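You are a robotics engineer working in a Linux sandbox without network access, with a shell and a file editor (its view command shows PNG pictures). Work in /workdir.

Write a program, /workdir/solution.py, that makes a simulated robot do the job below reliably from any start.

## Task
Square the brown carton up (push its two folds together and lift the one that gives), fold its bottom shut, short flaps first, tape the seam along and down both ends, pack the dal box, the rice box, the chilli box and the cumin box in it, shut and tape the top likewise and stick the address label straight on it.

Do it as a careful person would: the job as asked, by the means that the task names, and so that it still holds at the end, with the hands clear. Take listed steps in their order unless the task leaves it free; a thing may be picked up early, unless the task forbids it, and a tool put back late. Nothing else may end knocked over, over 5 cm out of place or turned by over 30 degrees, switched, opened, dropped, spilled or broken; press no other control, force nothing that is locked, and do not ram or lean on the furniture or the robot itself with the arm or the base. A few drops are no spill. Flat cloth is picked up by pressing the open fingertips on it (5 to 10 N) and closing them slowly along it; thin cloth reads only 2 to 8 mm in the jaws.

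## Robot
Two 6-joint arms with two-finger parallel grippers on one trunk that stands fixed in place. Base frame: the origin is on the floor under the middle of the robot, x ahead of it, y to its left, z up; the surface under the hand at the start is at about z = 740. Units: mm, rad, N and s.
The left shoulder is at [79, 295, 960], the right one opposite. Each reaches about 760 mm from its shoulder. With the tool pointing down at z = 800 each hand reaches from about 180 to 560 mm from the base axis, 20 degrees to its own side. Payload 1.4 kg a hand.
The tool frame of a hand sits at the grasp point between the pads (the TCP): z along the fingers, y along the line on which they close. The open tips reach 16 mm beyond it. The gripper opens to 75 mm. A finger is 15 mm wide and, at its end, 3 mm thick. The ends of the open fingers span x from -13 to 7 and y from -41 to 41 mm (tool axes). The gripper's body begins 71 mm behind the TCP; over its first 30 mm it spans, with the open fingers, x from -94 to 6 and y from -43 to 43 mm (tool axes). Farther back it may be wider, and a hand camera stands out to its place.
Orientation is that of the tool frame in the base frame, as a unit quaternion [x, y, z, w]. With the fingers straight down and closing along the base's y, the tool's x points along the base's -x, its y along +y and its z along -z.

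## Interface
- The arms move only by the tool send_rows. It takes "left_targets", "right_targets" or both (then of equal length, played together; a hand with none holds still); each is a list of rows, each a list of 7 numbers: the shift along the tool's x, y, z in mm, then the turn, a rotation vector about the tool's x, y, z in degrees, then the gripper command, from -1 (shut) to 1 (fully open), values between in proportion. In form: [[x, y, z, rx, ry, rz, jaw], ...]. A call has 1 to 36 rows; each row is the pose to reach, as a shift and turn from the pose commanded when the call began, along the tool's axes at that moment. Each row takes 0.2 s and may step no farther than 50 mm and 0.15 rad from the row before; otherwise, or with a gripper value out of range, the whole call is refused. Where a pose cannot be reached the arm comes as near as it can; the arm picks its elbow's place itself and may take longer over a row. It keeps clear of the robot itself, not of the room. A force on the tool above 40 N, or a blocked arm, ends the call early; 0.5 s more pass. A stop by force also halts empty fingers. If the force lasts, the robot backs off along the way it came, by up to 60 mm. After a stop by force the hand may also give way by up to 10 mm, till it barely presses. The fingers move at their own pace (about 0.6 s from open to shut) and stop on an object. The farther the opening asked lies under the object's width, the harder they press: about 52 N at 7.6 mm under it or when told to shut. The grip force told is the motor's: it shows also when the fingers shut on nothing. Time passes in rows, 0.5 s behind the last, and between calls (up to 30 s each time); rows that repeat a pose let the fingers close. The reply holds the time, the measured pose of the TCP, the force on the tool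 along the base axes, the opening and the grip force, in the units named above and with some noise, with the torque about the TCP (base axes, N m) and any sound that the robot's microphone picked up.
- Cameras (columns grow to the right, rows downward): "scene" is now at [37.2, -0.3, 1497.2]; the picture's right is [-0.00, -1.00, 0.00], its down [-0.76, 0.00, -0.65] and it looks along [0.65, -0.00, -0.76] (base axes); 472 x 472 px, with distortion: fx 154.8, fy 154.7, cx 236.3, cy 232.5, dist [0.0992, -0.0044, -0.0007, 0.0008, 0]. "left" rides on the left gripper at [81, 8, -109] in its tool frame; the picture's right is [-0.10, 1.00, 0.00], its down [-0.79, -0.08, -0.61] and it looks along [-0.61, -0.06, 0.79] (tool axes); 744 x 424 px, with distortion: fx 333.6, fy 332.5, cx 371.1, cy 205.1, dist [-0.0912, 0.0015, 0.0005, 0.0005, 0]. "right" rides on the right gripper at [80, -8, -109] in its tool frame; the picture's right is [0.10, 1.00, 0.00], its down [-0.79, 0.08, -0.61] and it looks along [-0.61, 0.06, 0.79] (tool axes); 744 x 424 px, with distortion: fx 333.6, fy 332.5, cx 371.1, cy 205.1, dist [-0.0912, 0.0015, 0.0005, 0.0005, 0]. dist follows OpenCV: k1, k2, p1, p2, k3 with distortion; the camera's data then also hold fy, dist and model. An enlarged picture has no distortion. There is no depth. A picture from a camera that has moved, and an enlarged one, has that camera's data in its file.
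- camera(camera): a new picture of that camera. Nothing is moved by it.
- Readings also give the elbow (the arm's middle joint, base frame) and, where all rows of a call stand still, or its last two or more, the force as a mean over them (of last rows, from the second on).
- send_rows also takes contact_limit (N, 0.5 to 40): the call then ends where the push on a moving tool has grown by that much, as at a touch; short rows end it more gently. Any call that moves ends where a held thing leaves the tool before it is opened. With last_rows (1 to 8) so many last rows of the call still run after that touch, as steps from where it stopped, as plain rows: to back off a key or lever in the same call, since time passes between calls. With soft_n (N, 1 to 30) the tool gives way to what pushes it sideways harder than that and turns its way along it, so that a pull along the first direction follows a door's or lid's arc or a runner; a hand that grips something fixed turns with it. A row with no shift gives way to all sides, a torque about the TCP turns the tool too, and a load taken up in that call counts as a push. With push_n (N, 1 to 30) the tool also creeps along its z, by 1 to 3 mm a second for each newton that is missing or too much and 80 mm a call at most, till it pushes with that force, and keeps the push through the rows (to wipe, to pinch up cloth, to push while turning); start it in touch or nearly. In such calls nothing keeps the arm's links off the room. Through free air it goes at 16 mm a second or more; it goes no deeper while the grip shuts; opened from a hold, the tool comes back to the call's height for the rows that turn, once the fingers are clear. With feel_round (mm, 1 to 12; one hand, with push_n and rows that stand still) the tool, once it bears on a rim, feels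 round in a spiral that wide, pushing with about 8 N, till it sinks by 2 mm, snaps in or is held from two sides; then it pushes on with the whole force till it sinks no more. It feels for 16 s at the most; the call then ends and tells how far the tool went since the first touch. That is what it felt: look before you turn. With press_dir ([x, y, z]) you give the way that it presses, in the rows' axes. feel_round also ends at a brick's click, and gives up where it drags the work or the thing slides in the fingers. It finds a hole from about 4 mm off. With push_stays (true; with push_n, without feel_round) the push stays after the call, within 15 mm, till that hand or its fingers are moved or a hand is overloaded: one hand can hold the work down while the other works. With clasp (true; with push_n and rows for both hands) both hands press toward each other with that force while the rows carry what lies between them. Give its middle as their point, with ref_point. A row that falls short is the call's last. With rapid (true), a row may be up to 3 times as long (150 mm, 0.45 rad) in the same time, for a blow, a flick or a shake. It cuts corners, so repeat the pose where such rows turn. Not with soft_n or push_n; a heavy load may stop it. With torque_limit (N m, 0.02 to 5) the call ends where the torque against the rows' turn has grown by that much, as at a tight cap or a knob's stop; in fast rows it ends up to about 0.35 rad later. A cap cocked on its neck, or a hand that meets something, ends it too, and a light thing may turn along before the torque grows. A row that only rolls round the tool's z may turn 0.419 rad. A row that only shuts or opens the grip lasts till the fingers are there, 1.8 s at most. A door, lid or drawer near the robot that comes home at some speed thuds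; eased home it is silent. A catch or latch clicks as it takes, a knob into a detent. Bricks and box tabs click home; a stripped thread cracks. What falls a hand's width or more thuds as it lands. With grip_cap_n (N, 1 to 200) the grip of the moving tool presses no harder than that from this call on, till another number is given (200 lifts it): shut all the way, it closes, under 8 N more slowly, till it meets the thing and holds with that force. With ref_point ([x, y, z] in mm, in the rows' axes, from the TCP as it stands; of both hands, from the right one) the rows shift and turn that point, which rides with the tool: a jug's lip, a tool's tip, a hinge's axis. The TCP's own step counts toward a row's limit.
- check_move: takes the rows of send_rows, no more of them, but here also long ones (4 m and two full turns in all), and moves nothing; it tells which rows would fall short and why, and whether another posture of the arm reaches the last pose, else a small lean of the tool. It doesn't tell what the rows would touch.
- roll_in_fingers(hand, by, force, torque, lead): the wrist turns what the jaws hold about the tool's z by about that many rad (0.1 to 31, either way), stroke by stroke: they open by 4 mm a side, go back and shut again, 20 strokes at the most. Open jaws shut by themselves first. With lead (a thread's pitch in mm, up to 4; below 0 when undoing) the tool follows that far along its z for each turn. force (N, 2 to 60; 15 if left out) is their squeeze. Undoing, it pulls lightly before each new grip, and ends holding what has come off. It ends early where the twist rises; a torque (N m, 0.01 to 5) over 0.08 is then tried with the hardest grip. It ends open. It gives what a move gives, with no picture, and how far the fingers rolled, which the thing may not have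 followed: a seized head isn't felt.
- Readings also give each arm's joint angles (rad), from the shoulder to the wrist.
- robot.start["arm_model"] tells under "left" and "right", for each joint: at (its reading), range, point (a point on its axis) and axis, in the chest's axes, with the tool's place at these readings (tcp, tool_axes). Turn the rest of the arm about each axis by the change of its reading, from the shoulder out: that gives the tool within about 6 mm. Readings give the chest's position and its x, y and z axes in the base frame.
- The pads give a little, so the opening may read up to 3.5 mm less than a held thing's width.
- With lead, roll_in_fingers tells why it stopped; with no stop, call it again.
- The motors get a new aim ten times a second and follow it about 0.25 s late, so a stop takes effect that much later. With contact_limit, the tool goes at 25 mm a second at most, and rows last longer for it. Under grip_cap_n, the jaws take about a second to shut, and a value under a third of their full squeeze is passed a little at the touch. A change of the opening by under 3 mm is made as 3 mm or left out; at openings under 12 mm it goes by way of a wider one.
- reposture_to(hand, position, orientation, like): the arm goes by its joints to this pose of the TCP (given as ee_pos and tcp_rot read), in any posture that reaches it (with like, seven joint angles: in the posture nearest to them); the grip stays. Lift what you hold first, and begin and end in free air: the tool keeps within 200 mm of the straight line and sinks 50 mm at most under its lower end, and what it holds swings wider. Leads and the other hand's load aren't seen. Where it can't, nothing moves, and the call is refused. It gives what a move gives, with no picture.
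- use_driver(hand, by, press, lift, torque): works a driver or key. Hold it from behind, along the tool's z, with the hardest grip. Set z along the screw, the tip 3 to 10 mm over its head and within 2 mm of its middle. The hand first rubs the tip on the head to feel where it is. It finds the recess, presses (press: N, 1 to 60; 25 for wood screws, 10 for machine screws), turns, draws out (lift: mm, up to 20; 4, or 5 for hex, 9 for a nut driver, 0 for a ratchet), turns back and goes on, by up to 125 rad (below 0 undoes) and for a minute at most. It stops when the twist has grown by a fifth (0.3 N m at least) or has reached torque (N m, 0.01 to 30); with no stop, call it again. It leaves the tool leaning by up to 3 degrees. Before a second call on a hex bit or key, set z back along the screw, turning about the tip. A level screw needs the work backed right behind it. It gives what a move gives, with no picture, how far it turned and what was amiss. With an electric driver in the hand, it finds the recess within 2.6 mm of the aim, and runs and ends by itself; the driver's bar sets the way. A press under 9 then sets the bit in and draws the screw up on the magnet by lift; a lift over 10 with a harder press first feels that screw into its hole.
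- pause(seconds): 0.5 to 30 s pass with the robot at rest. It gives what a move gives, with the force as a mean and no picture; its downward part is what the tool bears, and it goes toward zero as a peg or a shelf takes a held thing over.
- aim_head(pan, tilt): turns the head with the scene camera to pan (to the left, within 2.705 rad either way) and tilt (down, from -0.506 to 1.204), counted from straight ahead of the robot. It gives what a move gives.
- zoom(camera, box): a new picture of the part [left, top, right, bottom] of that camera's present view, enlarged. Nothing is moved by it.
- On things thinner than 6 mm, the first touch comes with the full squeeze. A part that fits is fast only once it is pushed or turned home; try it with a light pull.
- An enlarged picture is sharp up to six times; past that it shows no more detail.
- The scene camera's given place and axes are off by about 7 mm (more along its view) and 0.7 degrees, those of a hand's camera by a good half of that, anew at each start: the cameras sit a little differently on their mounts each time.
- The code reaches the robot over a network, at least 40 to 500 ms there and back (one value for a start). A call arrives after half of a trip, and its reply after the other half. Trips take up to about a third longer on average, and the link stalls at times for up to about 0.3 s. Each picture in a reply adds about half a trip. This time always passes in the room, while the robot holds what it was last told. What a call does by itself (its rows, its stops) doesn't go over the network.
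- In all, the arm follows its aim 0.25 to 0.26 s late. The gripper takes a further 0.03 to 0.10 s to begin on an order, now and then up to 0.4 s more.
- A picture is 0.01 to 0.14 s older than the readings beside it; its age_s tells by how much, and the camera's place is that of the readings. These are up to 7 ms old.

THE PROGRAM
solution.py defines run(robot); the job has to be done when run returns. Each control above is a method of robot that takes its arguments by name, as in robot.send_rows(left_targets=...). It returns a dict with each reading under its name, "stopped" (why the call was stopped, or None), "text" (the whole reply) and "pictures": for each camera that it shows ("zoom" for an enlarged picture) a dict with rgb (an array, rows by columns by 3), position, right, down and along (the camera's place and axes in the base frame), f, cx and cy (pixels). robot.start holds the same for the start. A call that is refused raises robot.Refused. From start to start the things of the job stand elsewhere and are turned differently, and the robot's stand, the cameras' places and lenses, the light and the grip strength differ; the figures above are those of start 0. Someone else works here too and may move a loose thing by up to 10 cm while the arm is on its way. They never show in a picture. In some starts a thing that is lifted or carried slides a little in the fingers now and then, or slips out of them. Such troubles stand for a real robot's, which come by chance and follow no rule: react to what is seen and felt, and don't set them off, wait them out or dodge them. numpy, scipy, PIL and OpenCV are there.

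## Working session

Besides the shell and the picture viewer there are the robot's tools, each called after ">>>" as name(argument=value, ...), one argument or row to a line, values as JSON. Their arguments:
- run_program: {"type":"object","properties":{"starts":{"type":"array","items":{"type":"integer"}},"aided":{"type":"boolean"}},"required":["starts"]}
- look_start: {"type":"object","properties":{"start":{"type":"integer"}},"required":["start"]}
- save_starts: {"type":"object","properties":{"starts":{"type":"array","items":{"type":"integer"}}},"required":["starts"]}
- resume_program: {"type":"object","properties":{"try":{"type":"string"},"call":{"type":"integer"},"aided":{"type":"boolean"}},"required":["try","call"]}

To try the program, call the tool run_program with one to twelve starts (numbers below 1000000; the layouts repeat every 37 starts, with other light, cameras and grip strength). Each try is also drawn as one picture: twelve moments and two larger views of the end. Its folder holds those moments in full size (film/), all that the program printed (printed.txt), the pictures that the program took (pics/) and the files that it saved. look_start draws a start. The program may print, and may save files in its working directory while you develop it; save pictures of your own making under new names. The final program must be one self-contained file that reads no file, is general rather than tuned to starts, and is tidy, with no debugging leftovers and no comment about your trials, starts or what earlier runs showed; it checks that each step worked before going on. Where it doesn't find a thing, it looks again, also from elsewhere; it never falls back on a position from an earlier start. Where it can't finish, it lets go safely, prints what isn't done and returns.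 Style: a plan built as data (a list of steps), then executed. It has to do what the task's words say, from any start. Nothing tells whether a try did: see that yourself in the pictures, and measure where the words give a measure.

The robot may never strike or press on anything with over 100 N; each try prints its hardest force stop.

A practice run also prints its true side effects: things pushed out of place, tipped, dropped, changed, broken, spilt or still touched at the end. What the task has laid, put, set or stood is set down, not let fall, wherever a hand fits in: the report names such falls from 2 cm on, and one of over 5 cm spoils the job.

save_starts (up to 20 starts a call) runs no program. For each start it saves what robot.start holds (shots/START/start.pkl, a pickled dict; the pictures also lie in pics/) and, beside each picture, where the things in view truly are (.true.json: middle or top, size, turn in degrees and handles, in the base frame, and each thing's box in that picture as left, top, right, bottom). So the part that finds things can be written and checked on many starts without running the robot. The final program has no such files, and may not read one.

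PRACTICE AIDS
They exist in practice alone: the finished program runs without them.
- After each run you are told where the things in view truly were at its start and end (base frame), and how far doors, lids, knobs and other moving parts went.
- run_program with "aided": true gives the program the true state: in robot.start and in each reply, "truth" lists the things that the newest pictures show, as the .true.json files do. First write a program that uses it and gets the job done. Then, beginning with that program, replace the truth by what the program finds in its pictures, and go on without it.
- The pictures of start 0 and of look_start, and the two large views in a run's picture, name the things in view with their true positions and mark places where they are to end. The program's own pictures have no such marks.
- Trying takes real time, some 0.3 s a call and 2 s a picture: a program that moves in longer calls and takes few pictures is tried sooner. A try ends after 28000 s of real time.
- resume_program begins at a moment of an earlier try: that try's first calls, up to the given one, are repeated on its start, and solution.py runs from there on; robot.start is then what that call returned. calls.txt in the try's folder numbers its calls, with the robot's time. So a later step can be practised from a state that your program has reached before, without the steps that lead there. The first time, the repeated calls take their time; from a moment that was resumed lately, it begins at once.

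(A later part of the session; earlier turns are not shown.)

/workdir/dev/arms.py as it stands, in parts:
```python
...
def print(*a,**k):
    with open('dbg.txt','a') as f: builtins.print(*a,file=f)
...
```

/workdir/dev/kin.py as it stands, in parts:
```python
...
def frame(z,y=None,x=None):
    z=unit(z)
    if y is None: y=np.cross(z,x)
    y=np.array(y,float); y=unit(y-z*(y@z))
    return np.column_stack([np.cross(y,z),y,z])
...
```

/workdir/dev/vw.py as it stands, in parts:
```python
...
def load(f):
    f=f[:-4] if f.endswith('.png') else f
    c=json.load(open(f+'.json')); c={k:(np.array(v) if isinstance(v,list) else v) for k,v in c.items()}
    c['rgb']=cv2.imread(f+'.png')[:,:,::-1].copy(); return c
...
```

```bash
mkdir -p /workdir/src; cd /workdir
cat > src/a_geom.py <<'E'
"""Squares up a flat carton, tapes its bottom, packs four boxes, tapes the top and labels it."""
from collections import namedtuple

import cv2
import numpy as np
from scipy import ndimage
from scipy.optimize import least_squares, minimize
from scipy.spatial.transform import Rotation

# ---------------------------------------------------------------- geometry (mm, N; angles in degrees)

X, Y, Z = np.eye(3)
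TABLE = 740.0
SIDE = {'left': 1, 'right': -1}
HANDS = tuple(SIDE)


def unit(v):
    return np.asarray(v, float) / np.linalg.norm(v)


def sin(a):
    return np.sin(np.radians(a))


def cos(a):
    return np.cos(np.radians(a))


def wrap(a, period=360):
    return (a + period / 2) % period - period / 2


def rot(axis, a):
    return Rotation.from_rotvec(unit(axis) * a, degrees=True).as_matrix()


def heading(a, dip=0):
    """Unit vector that points to the compass angle a and dips under the horizontal."""
    return np.array([cos(a) * cos(dip), sin(a) * cos(dip), -sin(dip)])


def bearing(v):
    return np.degrees(np.arctan2(v[1], v[0]))


def tool(z, x=-Z):
    """Tool axes with the fingers along z and the camera's side as near to x as can be."""
    z = unit(z)
    y = unit(np.cross(z, x))
    return np.column_stack([np.cross(y, z), y, z])


class Place(namedtuple('Place', 'x y yaw')):
    """A thing's place on the table; e runs along it, f across it."""

    @property
    def e(self):
        return heading(self.yaw)

    @property
    def f(self):
        return heading(self.yaw - 90)

    def at(self, s=0, t=0, z=0):
        return np.array([self.x, self.y, z]) + s * self.e + t * self.f

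    def moved(self, s=0, t=0, turn=0):
        return Place(*self.at(s, t)[:2], self.yaw + turn)

    def toward(self, other, part):
        return Place(*(np.array(self) + part * (np.array(other) - np.array(self))))

    def distance(self, other):
        return np.hypot(self.x - other.x, self.y - other.y)

    def local(self, points):
        d = np.asarray(points, float)[..., :2] - self[:2]
        return np.stack([d @ self.e[:2], d @ self.f[:2]], -1)


# ---------------------------------------------------------------- the arms' model

LOW = np.degrees([-2.583, -1.535, 0.035, -1.535, 0.035, -2.059])
HIGH = np.degrees([3.019, 2.059, 3.054, 1.535, 3.106, 2.059])
UPPER, FORE, KINK, LINK = 264.0, 252.25, 13.76, 73.9
WRIST_TO_TCP = np.array([44.0, 0, 166.5])
FINGERTIP = np.array([-3.0, 0, 16])
STIFFNESS = np.array([80, 80, 80, 10, 10, 10]) * 1000.0  # N mm per rad


def arm_base(hand):
    return np.array([60.0, 300 * SIDE[hand], 960])


def chain(hand, q):
    """TCP, tool axes and the (point, axis) of each joint."""
    s, base = SIDE[hand], arm_base(hand)
    plane = rot(Z, -s * q[0])
    along = lambda a: plane @ [sin(a), 0, cos(a)]
    pitch = q[1] + q[2] + q[3]
    shoulder = base + plane @ [20, 0, 0]
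    elbow = shoulder + UPPER * along(q[1])
    fore = elbow + FORE * along(q[1] + q[2] - KINK)
    wrist = fore + LINK * along(pitch)
    link = plane @ rot(Y, pitch)
    R = link @ rot(X, -s * (q[4] - 90)) @ rot(Z, -s * q[5])
    joints = [(base, -s * Z), (shoulder, plane[:, 1]), (elbow, plane[:, 1]), (fore, plane[:, 1]),
              (wrist, -s * link[:, 0]), (wrist, -s * R[:, 2])]
    return wrist + R @ WRIST_TO_TCP, R, joints


def solve(hand, p, R):
    """Joint angles for a pose, and the margin to the nearest limit (below 0: out of reach)."""
    s = SIDE[hand]
    wrist = p - R @ WRIST_TO_TCP - arm_base(hand)
    M = rot(Z, bearing(wrist)).T @ R
    pitch = wrap(np.degrees(np.arctan2(M[0, 2], M[2, 2])) - 135) + 135
    bend = -np.degrees(np.arcsin(np.clip(M[1, 2], -1, 1)))
    roll = bearing(((rot(Y, pitch) @ rot(X, bend)).T @ M)[:, 0])
    r, z = np.hypot(*wrist[:2]) - 20 - LINK * sin(pitch), wrist[2] - LINK * cos(pitch)
    span = np.hypot(r, z)
    elbow = np.degrees(np.arccos(np.clip((span ** 2 - UPPER ** 2 - FORE ** 2) / (2 * UPPER * FORE), -1, 1)))
    lift = np.degrees(np.arctan2(r, z) - np.arctan2(FORE * sin(elbow), UPPER + FORE * cos(elbow)))
    q = np.array([-s * bearing(wrist), lift, elbow + KINK, pitch - lift - elbow - KINK, 90 - s * bend, -s * roll])
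    return q, min((q - LOW).min(), (HIGH - q).min(), (UPPER + FORE - span) / 2)


Goal = namedtuple('Goal', 'p R gap', defaults=[None])


def loaded(hand, p, R, loads, gap=None):
    """The command that keeps the soft arm at (p, R) while it exerts the (force, point) loads."""
    q, margin = solve(hand, p, R)
    p0, R0, joints = chain(hand, q)
    torque = np.array([sum(np.cross(at - point, force) @ axis for force, at in loads) for point, axis in joints])
    p1, R1, _ = chain(hand, np.clip(q + np.degrees(torque / STIFFNESS), LOW + 0.5, HIGH - 0.5))
    return Goal(p1, R1, gap)


def touch(hand, tip, R, force=(0, 0, 0), gap=None):
    """Goal that puts the fingertips at tip, pushing with that force."""
    return loaded(hand, tip - R @ FINGERTIP, R, [(np.asarray(force, float), tip)], gap)


class Trouble(Exception):
    """A step did not work."""


E
cat > src/b_rig.py <<'E'
# ---------------------------------------------------------------- moving

REST = {h: Goal(np.array([330.0, 370 * s, 1040]), tool(heading(0, 45))) for h, s in SIDE.items()}


class Rig:
    """Both arms, moved through goals in the base frame."""

    def __init__(self, robot):
        self.robot = robot
        self.state = robot.start
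        self.aim = {h: Goal(*self.pose(h), min(75, self.gap(h) + 0.5)) for h in HANDS}
        self.heard = ''

    def pose(self, hand):
        return np.array(self.state[hand + '_ee_pos']), Rotation.from_quat(self.state[hand + '_tcp_rot']).as_matrix()

    def tip(self, hand):
        p, R = self.pose(hand)
        return p + R @ FINGERTIP

    def gap(self, hand):
        return self.state[hand + '_finger_gap']

    def call(self, name, **arguments):
        self.state = getattr(self.robot, name)(**arguments)
        self.heard += ''.join(line for line in self.state['text'].splitlines() if line.startswith('heard'))
        return self.state

    def pause(self, seconds):
        self.call('pause', seconds=seconds)

    def move(self, *stops, step=45, turn=8, hold=0, **options):
        """Goes in straight lines through the stops, each a dict of goals by hand."""
        now = {h: self.aim[h] for h in HANDS if any(h in stop for stop in stops)}
        rows = []
        for stop in stops:
            stop = {h: stop.get(h, now[h]) for h in now}
            stop = {h: g if g.gap is not None else g._replace(gap=now[h].gap) for h, g in stop.items()}
            spin = {h: Rotation.from_matrix(now[h].R.T @ stop[h].R).as_rotvec() for h in now}
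            n = max(max(np.linalg.norm(stop[h].p - now[h].p) / step, np.degrees(np.linalg.norm(spin[h])) / turn) for h in now)
            n = max(1, int(np.ceil(n - 1e-6)))
            for k in np.arange(1, n + 1) / n:
                rows.append({h: Goal(now[h].p + k * (stop[h].p - now[h].p),
                                     now[h].R @ Rotation.from_rotvec(k * spin[h]).as_matrix(), stop[h].gap) for h in now})
            now = stop
        rows += rows[-1:] * hold
        for first in range(0, len(rows), 36):
            self.send(rows[first:first + 36], options)

    def send(self, rows, options):
        targets = {}
        for h in rows[0]:
            p, R, _ = self.aim[h]
            targets[h + '_targets'] = [[*map(float, R.T @ (row[h].p - p)),
                                        *map(float, Rotation.from_matrix(R.T @ row[h].R).as_rotvec(degrees=True)),
                                        float(np.clip(row[h].gap / 37.5 - 1, -1, 1))] for row in rows]
        reply = self.call('send_rows', **targets, **options)
        self.aim.update(rows[-1])
        if reply['stopped'] or 'out of reach' in reply['text']:
            for h in rows[0]:
                self.aim[h] = Goal(*self.pose(h), self.aim[h].gap)
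            raise Trouble('a move ended early: %s' % (reply['stopped'] or 'out of reach'))

    def arc(self, goals):
        """Stops that lead to the goals by turning the joints evenly."""
        ends = {h: (solve(h, *self.aim[h][:2])[0], solve(h, *g[:2])[0]) for h, g in goals.items()}
        n = 1 + int(max(np.abs(b - a).max() for a, b in ends.values()) / 7)
        return [{h: Goal(*chain(h, a + (b - a) * k / n)[:2], goals[h].gap) for h, (a, b) in ends.items()}
                for k in range(1, n + 1)]

    def swing(self, goals, *stops, **options):
        self.move(*self.arc(goals), *stops, **options)

    def shifted(self, by, hands=HANDS, gap=None):
        """Goals that lie by that much from where the hands are now."""
        return {h: Goal(self.pose(h)[0] + by, self.pose(h)[1], gap) for h in hands}

    def jaws(self, hand, gap, hold=3, **options):
        self.move({hand: self.aim[hand]._replace(gap=gap)}, hold=hold, **options)

    def rest(self, *hands):
        self.swing({h: REST[h] for h in hands or HANDS})


E
cat > dev/dbg.py <<'E'
# ======== development hooks
import pickle, glob, builtins, traceback
np.set_printoptions(suppress=True, linewidth=200)
def log(*a):
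    with open('dbg.txt', 'a') as f: builtins.print(*a, file=f)
def T(rig, name):
    for t in rig.state.get('truth', []):
        if t['name'] == name: return t
def cstate(rig):
    o = {}
    for t in rig.state.get('truth', []):
        n = t['name']
        if n.startswith('brown'):
            n = ''.join(w[0] for w in n.split()[2:]) or 'C'
            o[n] = t['now'] if 'now' in t else (t.get('centre', t.get('top')), t.get('yaw'), t.get('tilt'))
    return ' '.join('%s:%s' % (k, str(o[k]).replace('.0', '').replace(' ', '')) for k in ('C','i','lw','lbf','rbf','fbf','bbf','ltf','rtf','ftf','btf') if k in o)
def rep(rig, tag='', hands=HANDS):
    o = []
    for h in hands:
        p, R = rig.pose(h)
        o.append('%s tip%s e%s F%s g%.0f' % (h[0], rig.tip(h).round().astype(int), (p - rig.aim[h].p).round().astype(int), np.round(rig.state[h + '_contact_force']).astype(int), rig.gap(h)))
    log('%s t=%.0f' % (tag, rig.state['time']), ' | '.join(o), cstate(rig))
_send, _call = Rig.send, Rig.call
def send(self, rows, options):
    for h in rows[0]:
        ms = [solve(h, *r[h][:2]) for r in rows]; k = int(np.argmin([m[1] for m in ms]))
        if ms[k][1] < 0.6: log('  !! reach', h, k, len(rows), rows[k][h].p.round(), ms[k][0].round(), round(ms[k][1], 1), [f.name for f in traceback.extract_stack()[-5:-2]])
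    try: _send(self, rows, options)
    finally: save_state(self)
def call(self, name, **a):
    r = _call(self, name, **a)
    extra = [l for l in r['text'].split('\n') if l and not l.startswith(('time','left_','right_','chest','head pan','left joints','right joints'))]
    if name in ('send_rows', 'pause') and (extra or r['stopped']): log('  ##', round(r['time']), r['stopped'] or '', *extra)
    return r
Rig.send, Rig.call = send, call
JOB = [None]
def key(s): return np.r_[s['left_ee_pos'], s['right_ee_pos']]
def save_state(rig):
    d = {k: v for k, v in vars(JOB[0]).items() if k not in ('rig', 'eyes')}
    e = {k: v for k, v in vars(JOB[0].eyes).items() if k != 'rig' and not k.startswith('_')}
    with open('state2.pkl', 'ab') as f: pickle.dump((rig.state['time'], key(rig.state), pack(rig.aim), pack(d), pack(e)), f)
def pack(v):
    if isinstance(v, (Place, Goal)): return ('@', type(v).__name__, tuple(v))
    if isinstance(v, dict): return {k: pack(x) for k, x in v.items()}
    if isinstance(v, list): return [pack(x) for x in v]
    return v
def unpack(v):
    if isinstance(v, tuple) and len(v) == 3 and isinstance(v[0], str) and v[0] == '@': return globals()[v[1]](*v[2])
    if isinstance(v, dict): return {k: unpack(x) for k, x in v.items()}
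    if isinstance(v, list): return [unpack(x) for x in v]
    return v
def states(fn):
    with open(fn, 'rb') as f:
        while True:
            try: yield pickle.load(f)
            except EOFError: return
def restore(job):
    JOB[0] = job; s = job.rig.state; best = None
    if s['time'] == 0: return
    for fn in sorted(glob.glob('/workdir/runs/*/state2.pkl'))[::-1]:
        for e in states(fn):
            if -0.01 < s['time'] - e[0] < 4 and np.abs(e[1] - key(s)).max() < 3 and (best is None or e[0] > best[0]): best = e
        if best and abs(best[0] - s['time']) < 0.01: break
    if best:
        job.rig.aim = unpack(best[2]); vars(job).update(unpack(best[3])); vars(job.eyes).update(unpack(best[4]))
    else:
        for fn in sorted(glob.glob('/workdir/runs/*/state.pkl'))[::-1]:
            for e in states(fn):
                if -0.01 < s['time'] - e[0] < 4 and np.abs(np.array(e[1]) - key(s)).max() < 3 and (best is None or e[0] > best[0]): best = e
        if best: job.rig.aim = {h: Goal(*best[2][h], (best[3][h] + 1) * 37.5) for h in HANDS}
    log('restored', best and best[0], s['time'])
E
grep -h "out of reach" runs/*/dbg.txt | sort | uniq -c | sort -rn | head -5 | cut -c1-400; grep -h "##" runs/*/dbg.txt | grep -v "heard\|out of reach" | sort | uniq | head -8 | cut -c1-400
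```

```text
      1   ## None ['right hand out of reach, approached as far as the arm can: row 3 (row 3: joint 4 at its end (1 is at the shoulder); short by 22.0 mm and 0.017 rad)']
      1   ## None ['right hand out of reach, approached as far as the arm can: row 3 (row 3: joint 4 at its end (1 is at the shoulder); short by 13.0 mm and 0.017 rad)']
      1   ## None ['right hand out of reach, approached as far as the arm can: row 13 (row 13: joint 4 at its end (1 is at the shoulder); short by 10.0 mm and 0.035 rad)']
      1   ## None ['left hand out of reach, approached as far as the arm can: row 5 (row 5: joint 4 at its end (1 is at the shoulder); short by 21.0 mm and 0.017 rad)']
      1   ## None ["left hand out of reach, approached as far as the arm can: row 11 (row 11: the arm would meet the robot's body; short by 7.0 mm and 0.087 rad)"]
  ## None ['stops so far: 1, the hardest at 43 N']
  ## stopped in row 6 (right hand): the force on the tool passed its limit at 43 N (the readings are from after the stop); the commanded pose is now the measured one ['stops so far: 1, the hardest at 43 N', 'stopped in row 6 (right hand): the force on the tool passed its limit at 43 N (the readings are from after the stop); the commanded pose is now the measured one']
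```

```bash
cd /workdir; ls; ls src dev
```

```text
dev
pics
runs
shots
solution.py
src
start0
tools_list.py
v
dev:
arms.py
clear.py
dbg.py
dry.py
e1.py
e10.py
e11.py
e12.py
e13.py
e14.py
e15.py
e16.py
e17.py
e18.py
e19.py
e2.py
e20.py
e3.py
e4.py
e5.py
e6.py
e7.py
e8.py
e9.py
fitk.py
kin.py
last.sh
lib0.py
mk.sh
mont.py
s1.py
s2.py
s3.py
show.sh
sv.py
t1.py
t2.py
t3.py
vw.py

src:
a_geom.py
b_rig.py
```

```bash
cd /workdir; cat src/a_geom.py src/b_rig.py dev/dbg.py
```

```text
"""Squares up a flat carton, tapes its bottom, packs four boxes, tapes the top and labels it."""
from collections import namedtuple

import cv2
import numpy as np
from scipy import ndimage
from scipy.optimize import least_squares, minimize
from scipy.spatial.transform import Rotation

# ---------------------------------------------------------------- geometry (mm, N; angles in degrees)

X, Y, Z = np.eye(3)
TABLE = 740.0
SIDE = {'left': 1, 'right': -1}
HANDS = tuple(SIDE)


def unit(v):
    return np.asarray(v, float) / np.linalg.norm(v)


def sin(a):
    return np.sin(np.radians(a))


def cos(a):
    return np.cos(np.radians(a))


def wrap(a, period=360):
    return (a + period / 2) % period - period / 2


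def rot(axis, a):
    return Rotation.from_rotvec(unit(axis) * a, degrees=True).as_matrix()


def heading(a, dip=0):
    """Unit vector that points to the compass angle a and dips under the horizontal."""
    return np.array([cos(a) * cos(dip), sin(a) * cos(dip), -sin(dip)])


def bearing(v):
    return np.degrees(np.arctan2(v[1], v[0]))


def tool(z, x=-Z):
    """Tool axes with the fingers along z and the camera's side as near to x as can be."""
    z = unit(z)
    y = unit(np.cross(z, x))
    return np.column_stack([np.cross(y, z), y, z])


class Place(namedtuple('Place', 'x y yaw')):
    """A thing's place on the table; e runs along it, f across it."""

    @property
    def e(self):
        return heading(self.yaw)

    @property
    def f(self):
        return heading(self.yaw - 90)

    def at(self, s=0, t=0, z=0):
        return np.array([self.x, self.y, z]) + s * self.e + t * self.f

    def moved(self, s=0, t=0, turn=0):
        return Place(*self.at(s, t)[:2], self.yaw + turn)

    def toward(self, other, part):
        return Place(*(np.array(self) + part * (np.array(other) - np.array(self))))

    def distance(self, other):
        return np.hypot(self.x - other.x, self.y - other.y)

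    def local(self, points):
        d = np.asarray(points, float)[..., :2] - self[:2]
        return np.stack([d @ self.e[:2], d @ self.f[:2]], -1)


# ---------------------------------------------------------------- the arms' model

LOW = np.degrees([-2.583, -1.535, 0.035, -1.535, 0.035, -2.059])
HIGH = np.degrees([3.019, 2.059, 3.054, 1.535, 3.106, 2.059])
UPPER, FORE, KINK, LINK = 264.0, 252.25, 13.76, 73.9
WRIST_TO_TCP = np.array([44.0, 0, 166.5])
FINGERTIP = np.array([-3.0, 0, 16])
STIFFNESS = np.array([80, 80, 80, 10, 10, 10]) * 1000.0  # N mm per rad


def arm_base(hand):
    return np.array([60.0, 300 * SIDE[hand], 960])


def chain(hand, q):
    """TCP, tool axes and the (point, axis) of each joint."""
    s, base = SIDE[hand], arm_base(hand)
    plane = rot(Z, -s * q[0])
    along = lambda a: plane @ [sin(a), 0, cos(a)]
    pitch = q[1] + q[2] + q[3]
    shoulder = base + plane @ [20, 0, 0]
    elbow = shoulder + UPPER * along(q[1])
    fore = elbow + FORE * along(q[1] + q[2] - KINK)
    wrist = fore + LINK * along(pitch)
    link = plane @ rot(Y, pitch)
    R = link @ rot(X, -s * (q[4] - 90)) @ rot(Z, -s * q[5])
    joints = [(base, -s * Z), (shoulder, plane[:, 1]), (elbow, plane[:, 1]), (fore, plane[:, 1]),
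              (wrist, -s * link[:, 0]), (wrist, -s * R[:, 2])]
    return wrist + R @ WRIST_TO_TCP, R, joints


def solve(hand, p, R):
    """Joint angles for a pose, and the margin to the nearest limit (below 0: out of reach)."""
    s = SIDE[hand]
    wrist = p - R @ WRIST_TO_TCP - arm_base(hand)
    M = rot(Z, bearing(wrist)).T @ R
    pitch = wrap(np.degrees(np.arctan2(M[0, 2], M[2, 2])) - 135) + 135
    bend = -np.degrees(np.arcsin(np.clip(M[1, 2], -1, 1)))
    roll = bearing(((rot(Y, pitch) @ rot(X, bend)).T @ M)[:, 0])
    r, z = np.hypot(*wrist[:2]) - 20 - LINK * sin(pitch), wrist[2] - LINK * cos(pitch)
    span = np.hypot(r, z)
    elbow = np.degrees(np.arccos(np.clip((span ** 2 - UPPER ** 2 - FORE ** 2) / (2 * UPPER * FORE), -1, 1)))
    lift = np.degrees(np.arctan2(r, z) - np.arctan2(FORE * sin(elbow), UPPER + FORE * cos(elbow)))
    q = np.array([-s * bearing(wrist), lift, elbow + KINK, pitch - lift - elbow - KINK, 90 - s * bend, -s * roll])
    return q, min((q - LOW).min(), (HIGH - q).min(), (UPPER + FORE - span) / 2)


Goal = namedtuple('Goal', 'p R gap', defaults=[None])


def loaded(hand, p, R, loads, gap=None):
    """The command that keeps the soft arm at (p, R) while it exerts the (force, point) loads."""
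    q, margin = solve(hand, p, R)
    p0, R0, joints = chain(hand, q)
    torque = np.array([sum(np.cross(at - point, force) @ axis for force, at in loads) for point, axis in joints])
    p1, R1, _ = chain(hand, np.clip(q + np.degrees(torque / STIFFNESS), LOW + 0.5, HIGH - 0.5))
    return Goal(p1, R1, gap)


def touch(hand, tip, R, force=(0, 0, 0), gap=None):
    """Goal that puts the fingertips at tip, pushing with that force."""
    return loaded(hand, tip - R @ FINGERTIP, R, [(np.asarray(force, float), tip)], gap)


class Trouble(Exception):
    """A step did not work."""


# ---------------------------------------------------------------- moving

REST = {h: Goal(np.array([330.0, 370 * s, 1040]), tool(heading(0, 45))) for h, s in SIDE.items()}


class Rig:
    """Both arms, moved through goals in the base frame."""

    def __init__(self, robot):
        self.robot = robot
        self.state = robot.start
        self.aim = {h: Goal(*self.pose(h), min(75, self.gap(h) + 0.5)) for h in HANDS}
        self.heard = ''

    def pose(self, hand):
        return np.array(self.state[hand + '_ee_pos']), Rotation.from_quat(self.state[hand + '_tcp_rot']).as_matrix()

    def tip(self, hand):
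        p, R = self.pose(hand)
        return p + R @ FINGERTIP

    def gap(self, hand):
        return self.state[hand + '_finger_gap']

    def call(self, name, **arguments):
        self.state = getattr(self.robot, name)(**arguments)
        self.heard += ''.join(line for line in self.state['text'].splitlines() if line.startswith('heard'))
        return self.state

    def pause(self, seconds):
        self.call('pause', seconds=seconds)

    def move(self, *stops, step=45, turn=8, hold=0, **options):
        """Goes in straight lines through the stops, each a dict of goals by hand."""
        now = {h: self.aim[h] for h in HANDS if any(h in stop for stop in stops)}
        rows = []
        for stop in stops:
            stop = {h: stop.get(h, now[h]) for h in now}
            stop = {h: g if g.gap is not None else g._replace(gap=now[h].gap) for h, g in stop.items()}
            spin = {h: Rotation.from_matrix(now[h].R.T @ stop[h].R).as_rotvec() for h in now}
            n = max(max(np.linalg.norm(stop[h].p - now[h].p) / step, np.degrees(np.linalg.norm(spin[h])) / turn) for h in now)
            n = max(1, int(np.ceil(n - 1e-6)))
            for k in np.arange(1, n + 1) / n:
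                rows.append({h: Goal(now[h].p + k * (stop[h].p - now[h].p),
                                     now[h].R @ Rotation.from_rotvec(k * spin[h]).as_matrix(), stop[h].gap) for h in now})
            now = stop
        rows += rows[-1:] * hold
        for first in range(0, len(rows), 36):
            self.send(rows[first:first + 36], options)

    def send(self, rows, options):
        targets = {}
        for h in rows[0]:
            p, R, _ = self.aim[h]
            targets[h + '_targets'] = [[*map(float, R.T @ (row[h].p - p)),
                                        *map(float, Rotation.from_matrix(R.T @ row[h].R).as_rotvec(degrees=True)),
                                        float(np.clip(row[h].gap / 37.5 - 1, -1, 1))] for row in rows]
        reply = self.call('send_rows', **targets, **options)
        self.aim.update(rows[-1])
        if reply['stopped'] or 'out of reach' in reply['text']:
            for h in rows[0]:
                self.aim[h] = Goal(*self.pose(h), self.aim[h].gap)
            raise Trouble('a move ended early: %s' % (reply['stopped'] or 'out of reach'))

    def arc(self, goals):
        """Stops that lead to the goals by turning the joints evenly."""
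        ends = {h: (solve(h, *self.aim[h][:2])[0], solve(h, *g[:2])[0]) for h, g in goals.items()}
        n = 1 + int(max(np.abs(b - a).max() for a, b in ends.values()) / 7)
        return [{h: Goal(*chain(h, a + (b - a) * k / n)[:2], goals[h].gap) for h, (a, b) in ends.items()}
                for k in range(1, n + 1)]

    def swing(self, goals, *stops, **options):
        self.move(*self.arc(goals), *stops, **options)

    def shifted(self, by, hands=HANDS, gap=None):
        """Goals that lie by that much from where the hands are now."""
        return {h: Goal(self.pose(h)[0] + by, self.pose(h)[1], gap) for h in hands}

    def jaws(self, hand, gap, hold=3, **options):
        self.move({hand: self.aim[hand]._replace(gap=gap)}, hold=hold, **options)

    def rest(self, *hands):
        self.swing({h: REST[h] for h in hands or HANDS})


# ======== development hooks
import pickle, glob, builtins, traceback
np.set_printoptions(suppress=True, linewidth=200)
def log(*a):
    with open('dbg.txt', 'a') as f: builtins.print(*a, file=f)
def T(rig, name):
    for t in rig.state.get('truth', []):
        if t['name'] == name: return t
def cstate(rig):
    o = {}
    for t in rig.state.get('truth', []):
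        n = t['name']
        if n.startswith('brown'):
            n = ''.join(w[0] for w in n.split()[2:]) or 'C'
            o[n] = t['now'] if 'now' in t else (t.get('centre', t.get('top')), t.get('yaw'), t.get('tilt'))
    return ' '.join('%s:%s' % (k, str(o[k]).replace('.0', '').replace(' ', '')) for k in ('C','i','lw','lbf','rbf','fbf','bbf','ltf','rtf','ftf','btf') if k in o)
def rep(rig, tag='', hands=HANDS):
    o = []
    for h in hands:
        p, R = rig.pose(h)
        o.append('%s tip%s e%s F%s g%.0f' % (h[0], rig.tip(h).round().astype(int), (p - rig.aim[h].p).round().astype(int), np.round(rig.state[h + '_contact_force']).astype(int), rig.gap(h)))
    log('%s t=%.0f' % (tag, rig.state['time']), ' | '.join(o), cstate(rig))
_send, _call = Rig.send, Rig.call
def send(self, rows, options):
    for h in rows[0]:
        ms = [solve(h, *r[h][:2]) for r in rows]; k = int(np.argmin([m[1] for m in ms]))
        if ms[k][1] < 0.6: log('  !! reach', h, k, len(rows), rows[k][h].p.round(), ms[k][0].round(), round(ms[k][1], 1), [f.name for f in traceback.extract_stack()[-5:-2]])
    try: _send(self, rows, options)
    finally: save_state(self)
def call(self, name, **a):
    r = _call(self, name, **a)
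    extra = [l for l in r['text'].split('\n') if l and not l.startswith(('time','left_','right_','chest','head pan','left joints','right joints'))]
    if name in ('send_rows', 'pause') and (extra or r['stopped']): log('  ##', round(r['time']), r['stopped'] or '', *extra)
    return r
Rig.send, Rig.call = send, call
JOB = [None]
def key(s): return np.r_[s['left_ee_pos'], s['right_ee_pos']]
def save_state(rig):
    d = {k: v for k, v in vars(JOB[0]).items() if k not in ('rig', 'eyes')}
    e = {k: v for k, v in vars(JOB[0].eyes).items() if k != 'rig' and not k.startswith('_')}
    with open('state2.pkl', 'ab') as f: pickle.dump((rig.state['time'], key(rig.state), pack(rig.aim), pack(d), pack(e)), f)
def pack(v):
    if isinstance(v, (Place, Goal)): return ('@', type(v).__name__, tuple(v))
    if isinstance(v, dict): return {k: pack(x) for k, x in v.items()}
    if isinstance(v, list): return [pack(x) for x in v]
    return v
def unpack(v):
    if isinstance(v, tuple) and len(v) == 3 and isinstance(v[0], str) and v[0] == '@': return globals()[v[1]](*v[2])
    if isinstance(v, dict): return {k: unpack(x) for k, x in v.items()}
    if isinstance(v, list): return [unpack(x) for x in v]
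    return v
def states(fn):
    with open(fn, 'rb') as f:
        while True:
            try: yield pickle.load(f)
            except EOFError: return
def restore(job):
    JOB[0] = job; s = job.rig.state; best = None
    if s['time'] == 0: return
    for fn in sorted(glob.glob('/workdir/runs/*/state2.pkl'))[::-1]:
        for e in states(fn):
            if -0.01 < s['time'] - e[0] < 4 and np.abs(e[1] - key(s)).max() < 3 and (best is None or e[0] > best[0]): best = e
        if best and abs(best[0] - s['time']) < 0.01: break
    if best:
        job.rig.aim = unpack(best[2]); vars(job).update(unpack(best[3])); vars(job.eyes).update(unpack(best[4]))
    else:
        for fn in sorted(glob.glob('/workdir/runs/*/state.pkl'))[::-1]:
            for e in states(fn):
                if -0.01 < s['time'] - e[0] < 4 and np.abs(np.array(e[1]) - key(s)).max() < 3 and (best is None or e[0] > best[0]): best = e
        if best: job.rig.aim = {h: Goal(*best[2][h], (best[3][h] + 1) * 37.5) for h in HANDS}
    log('restored', best and best[0], s['time'])
```

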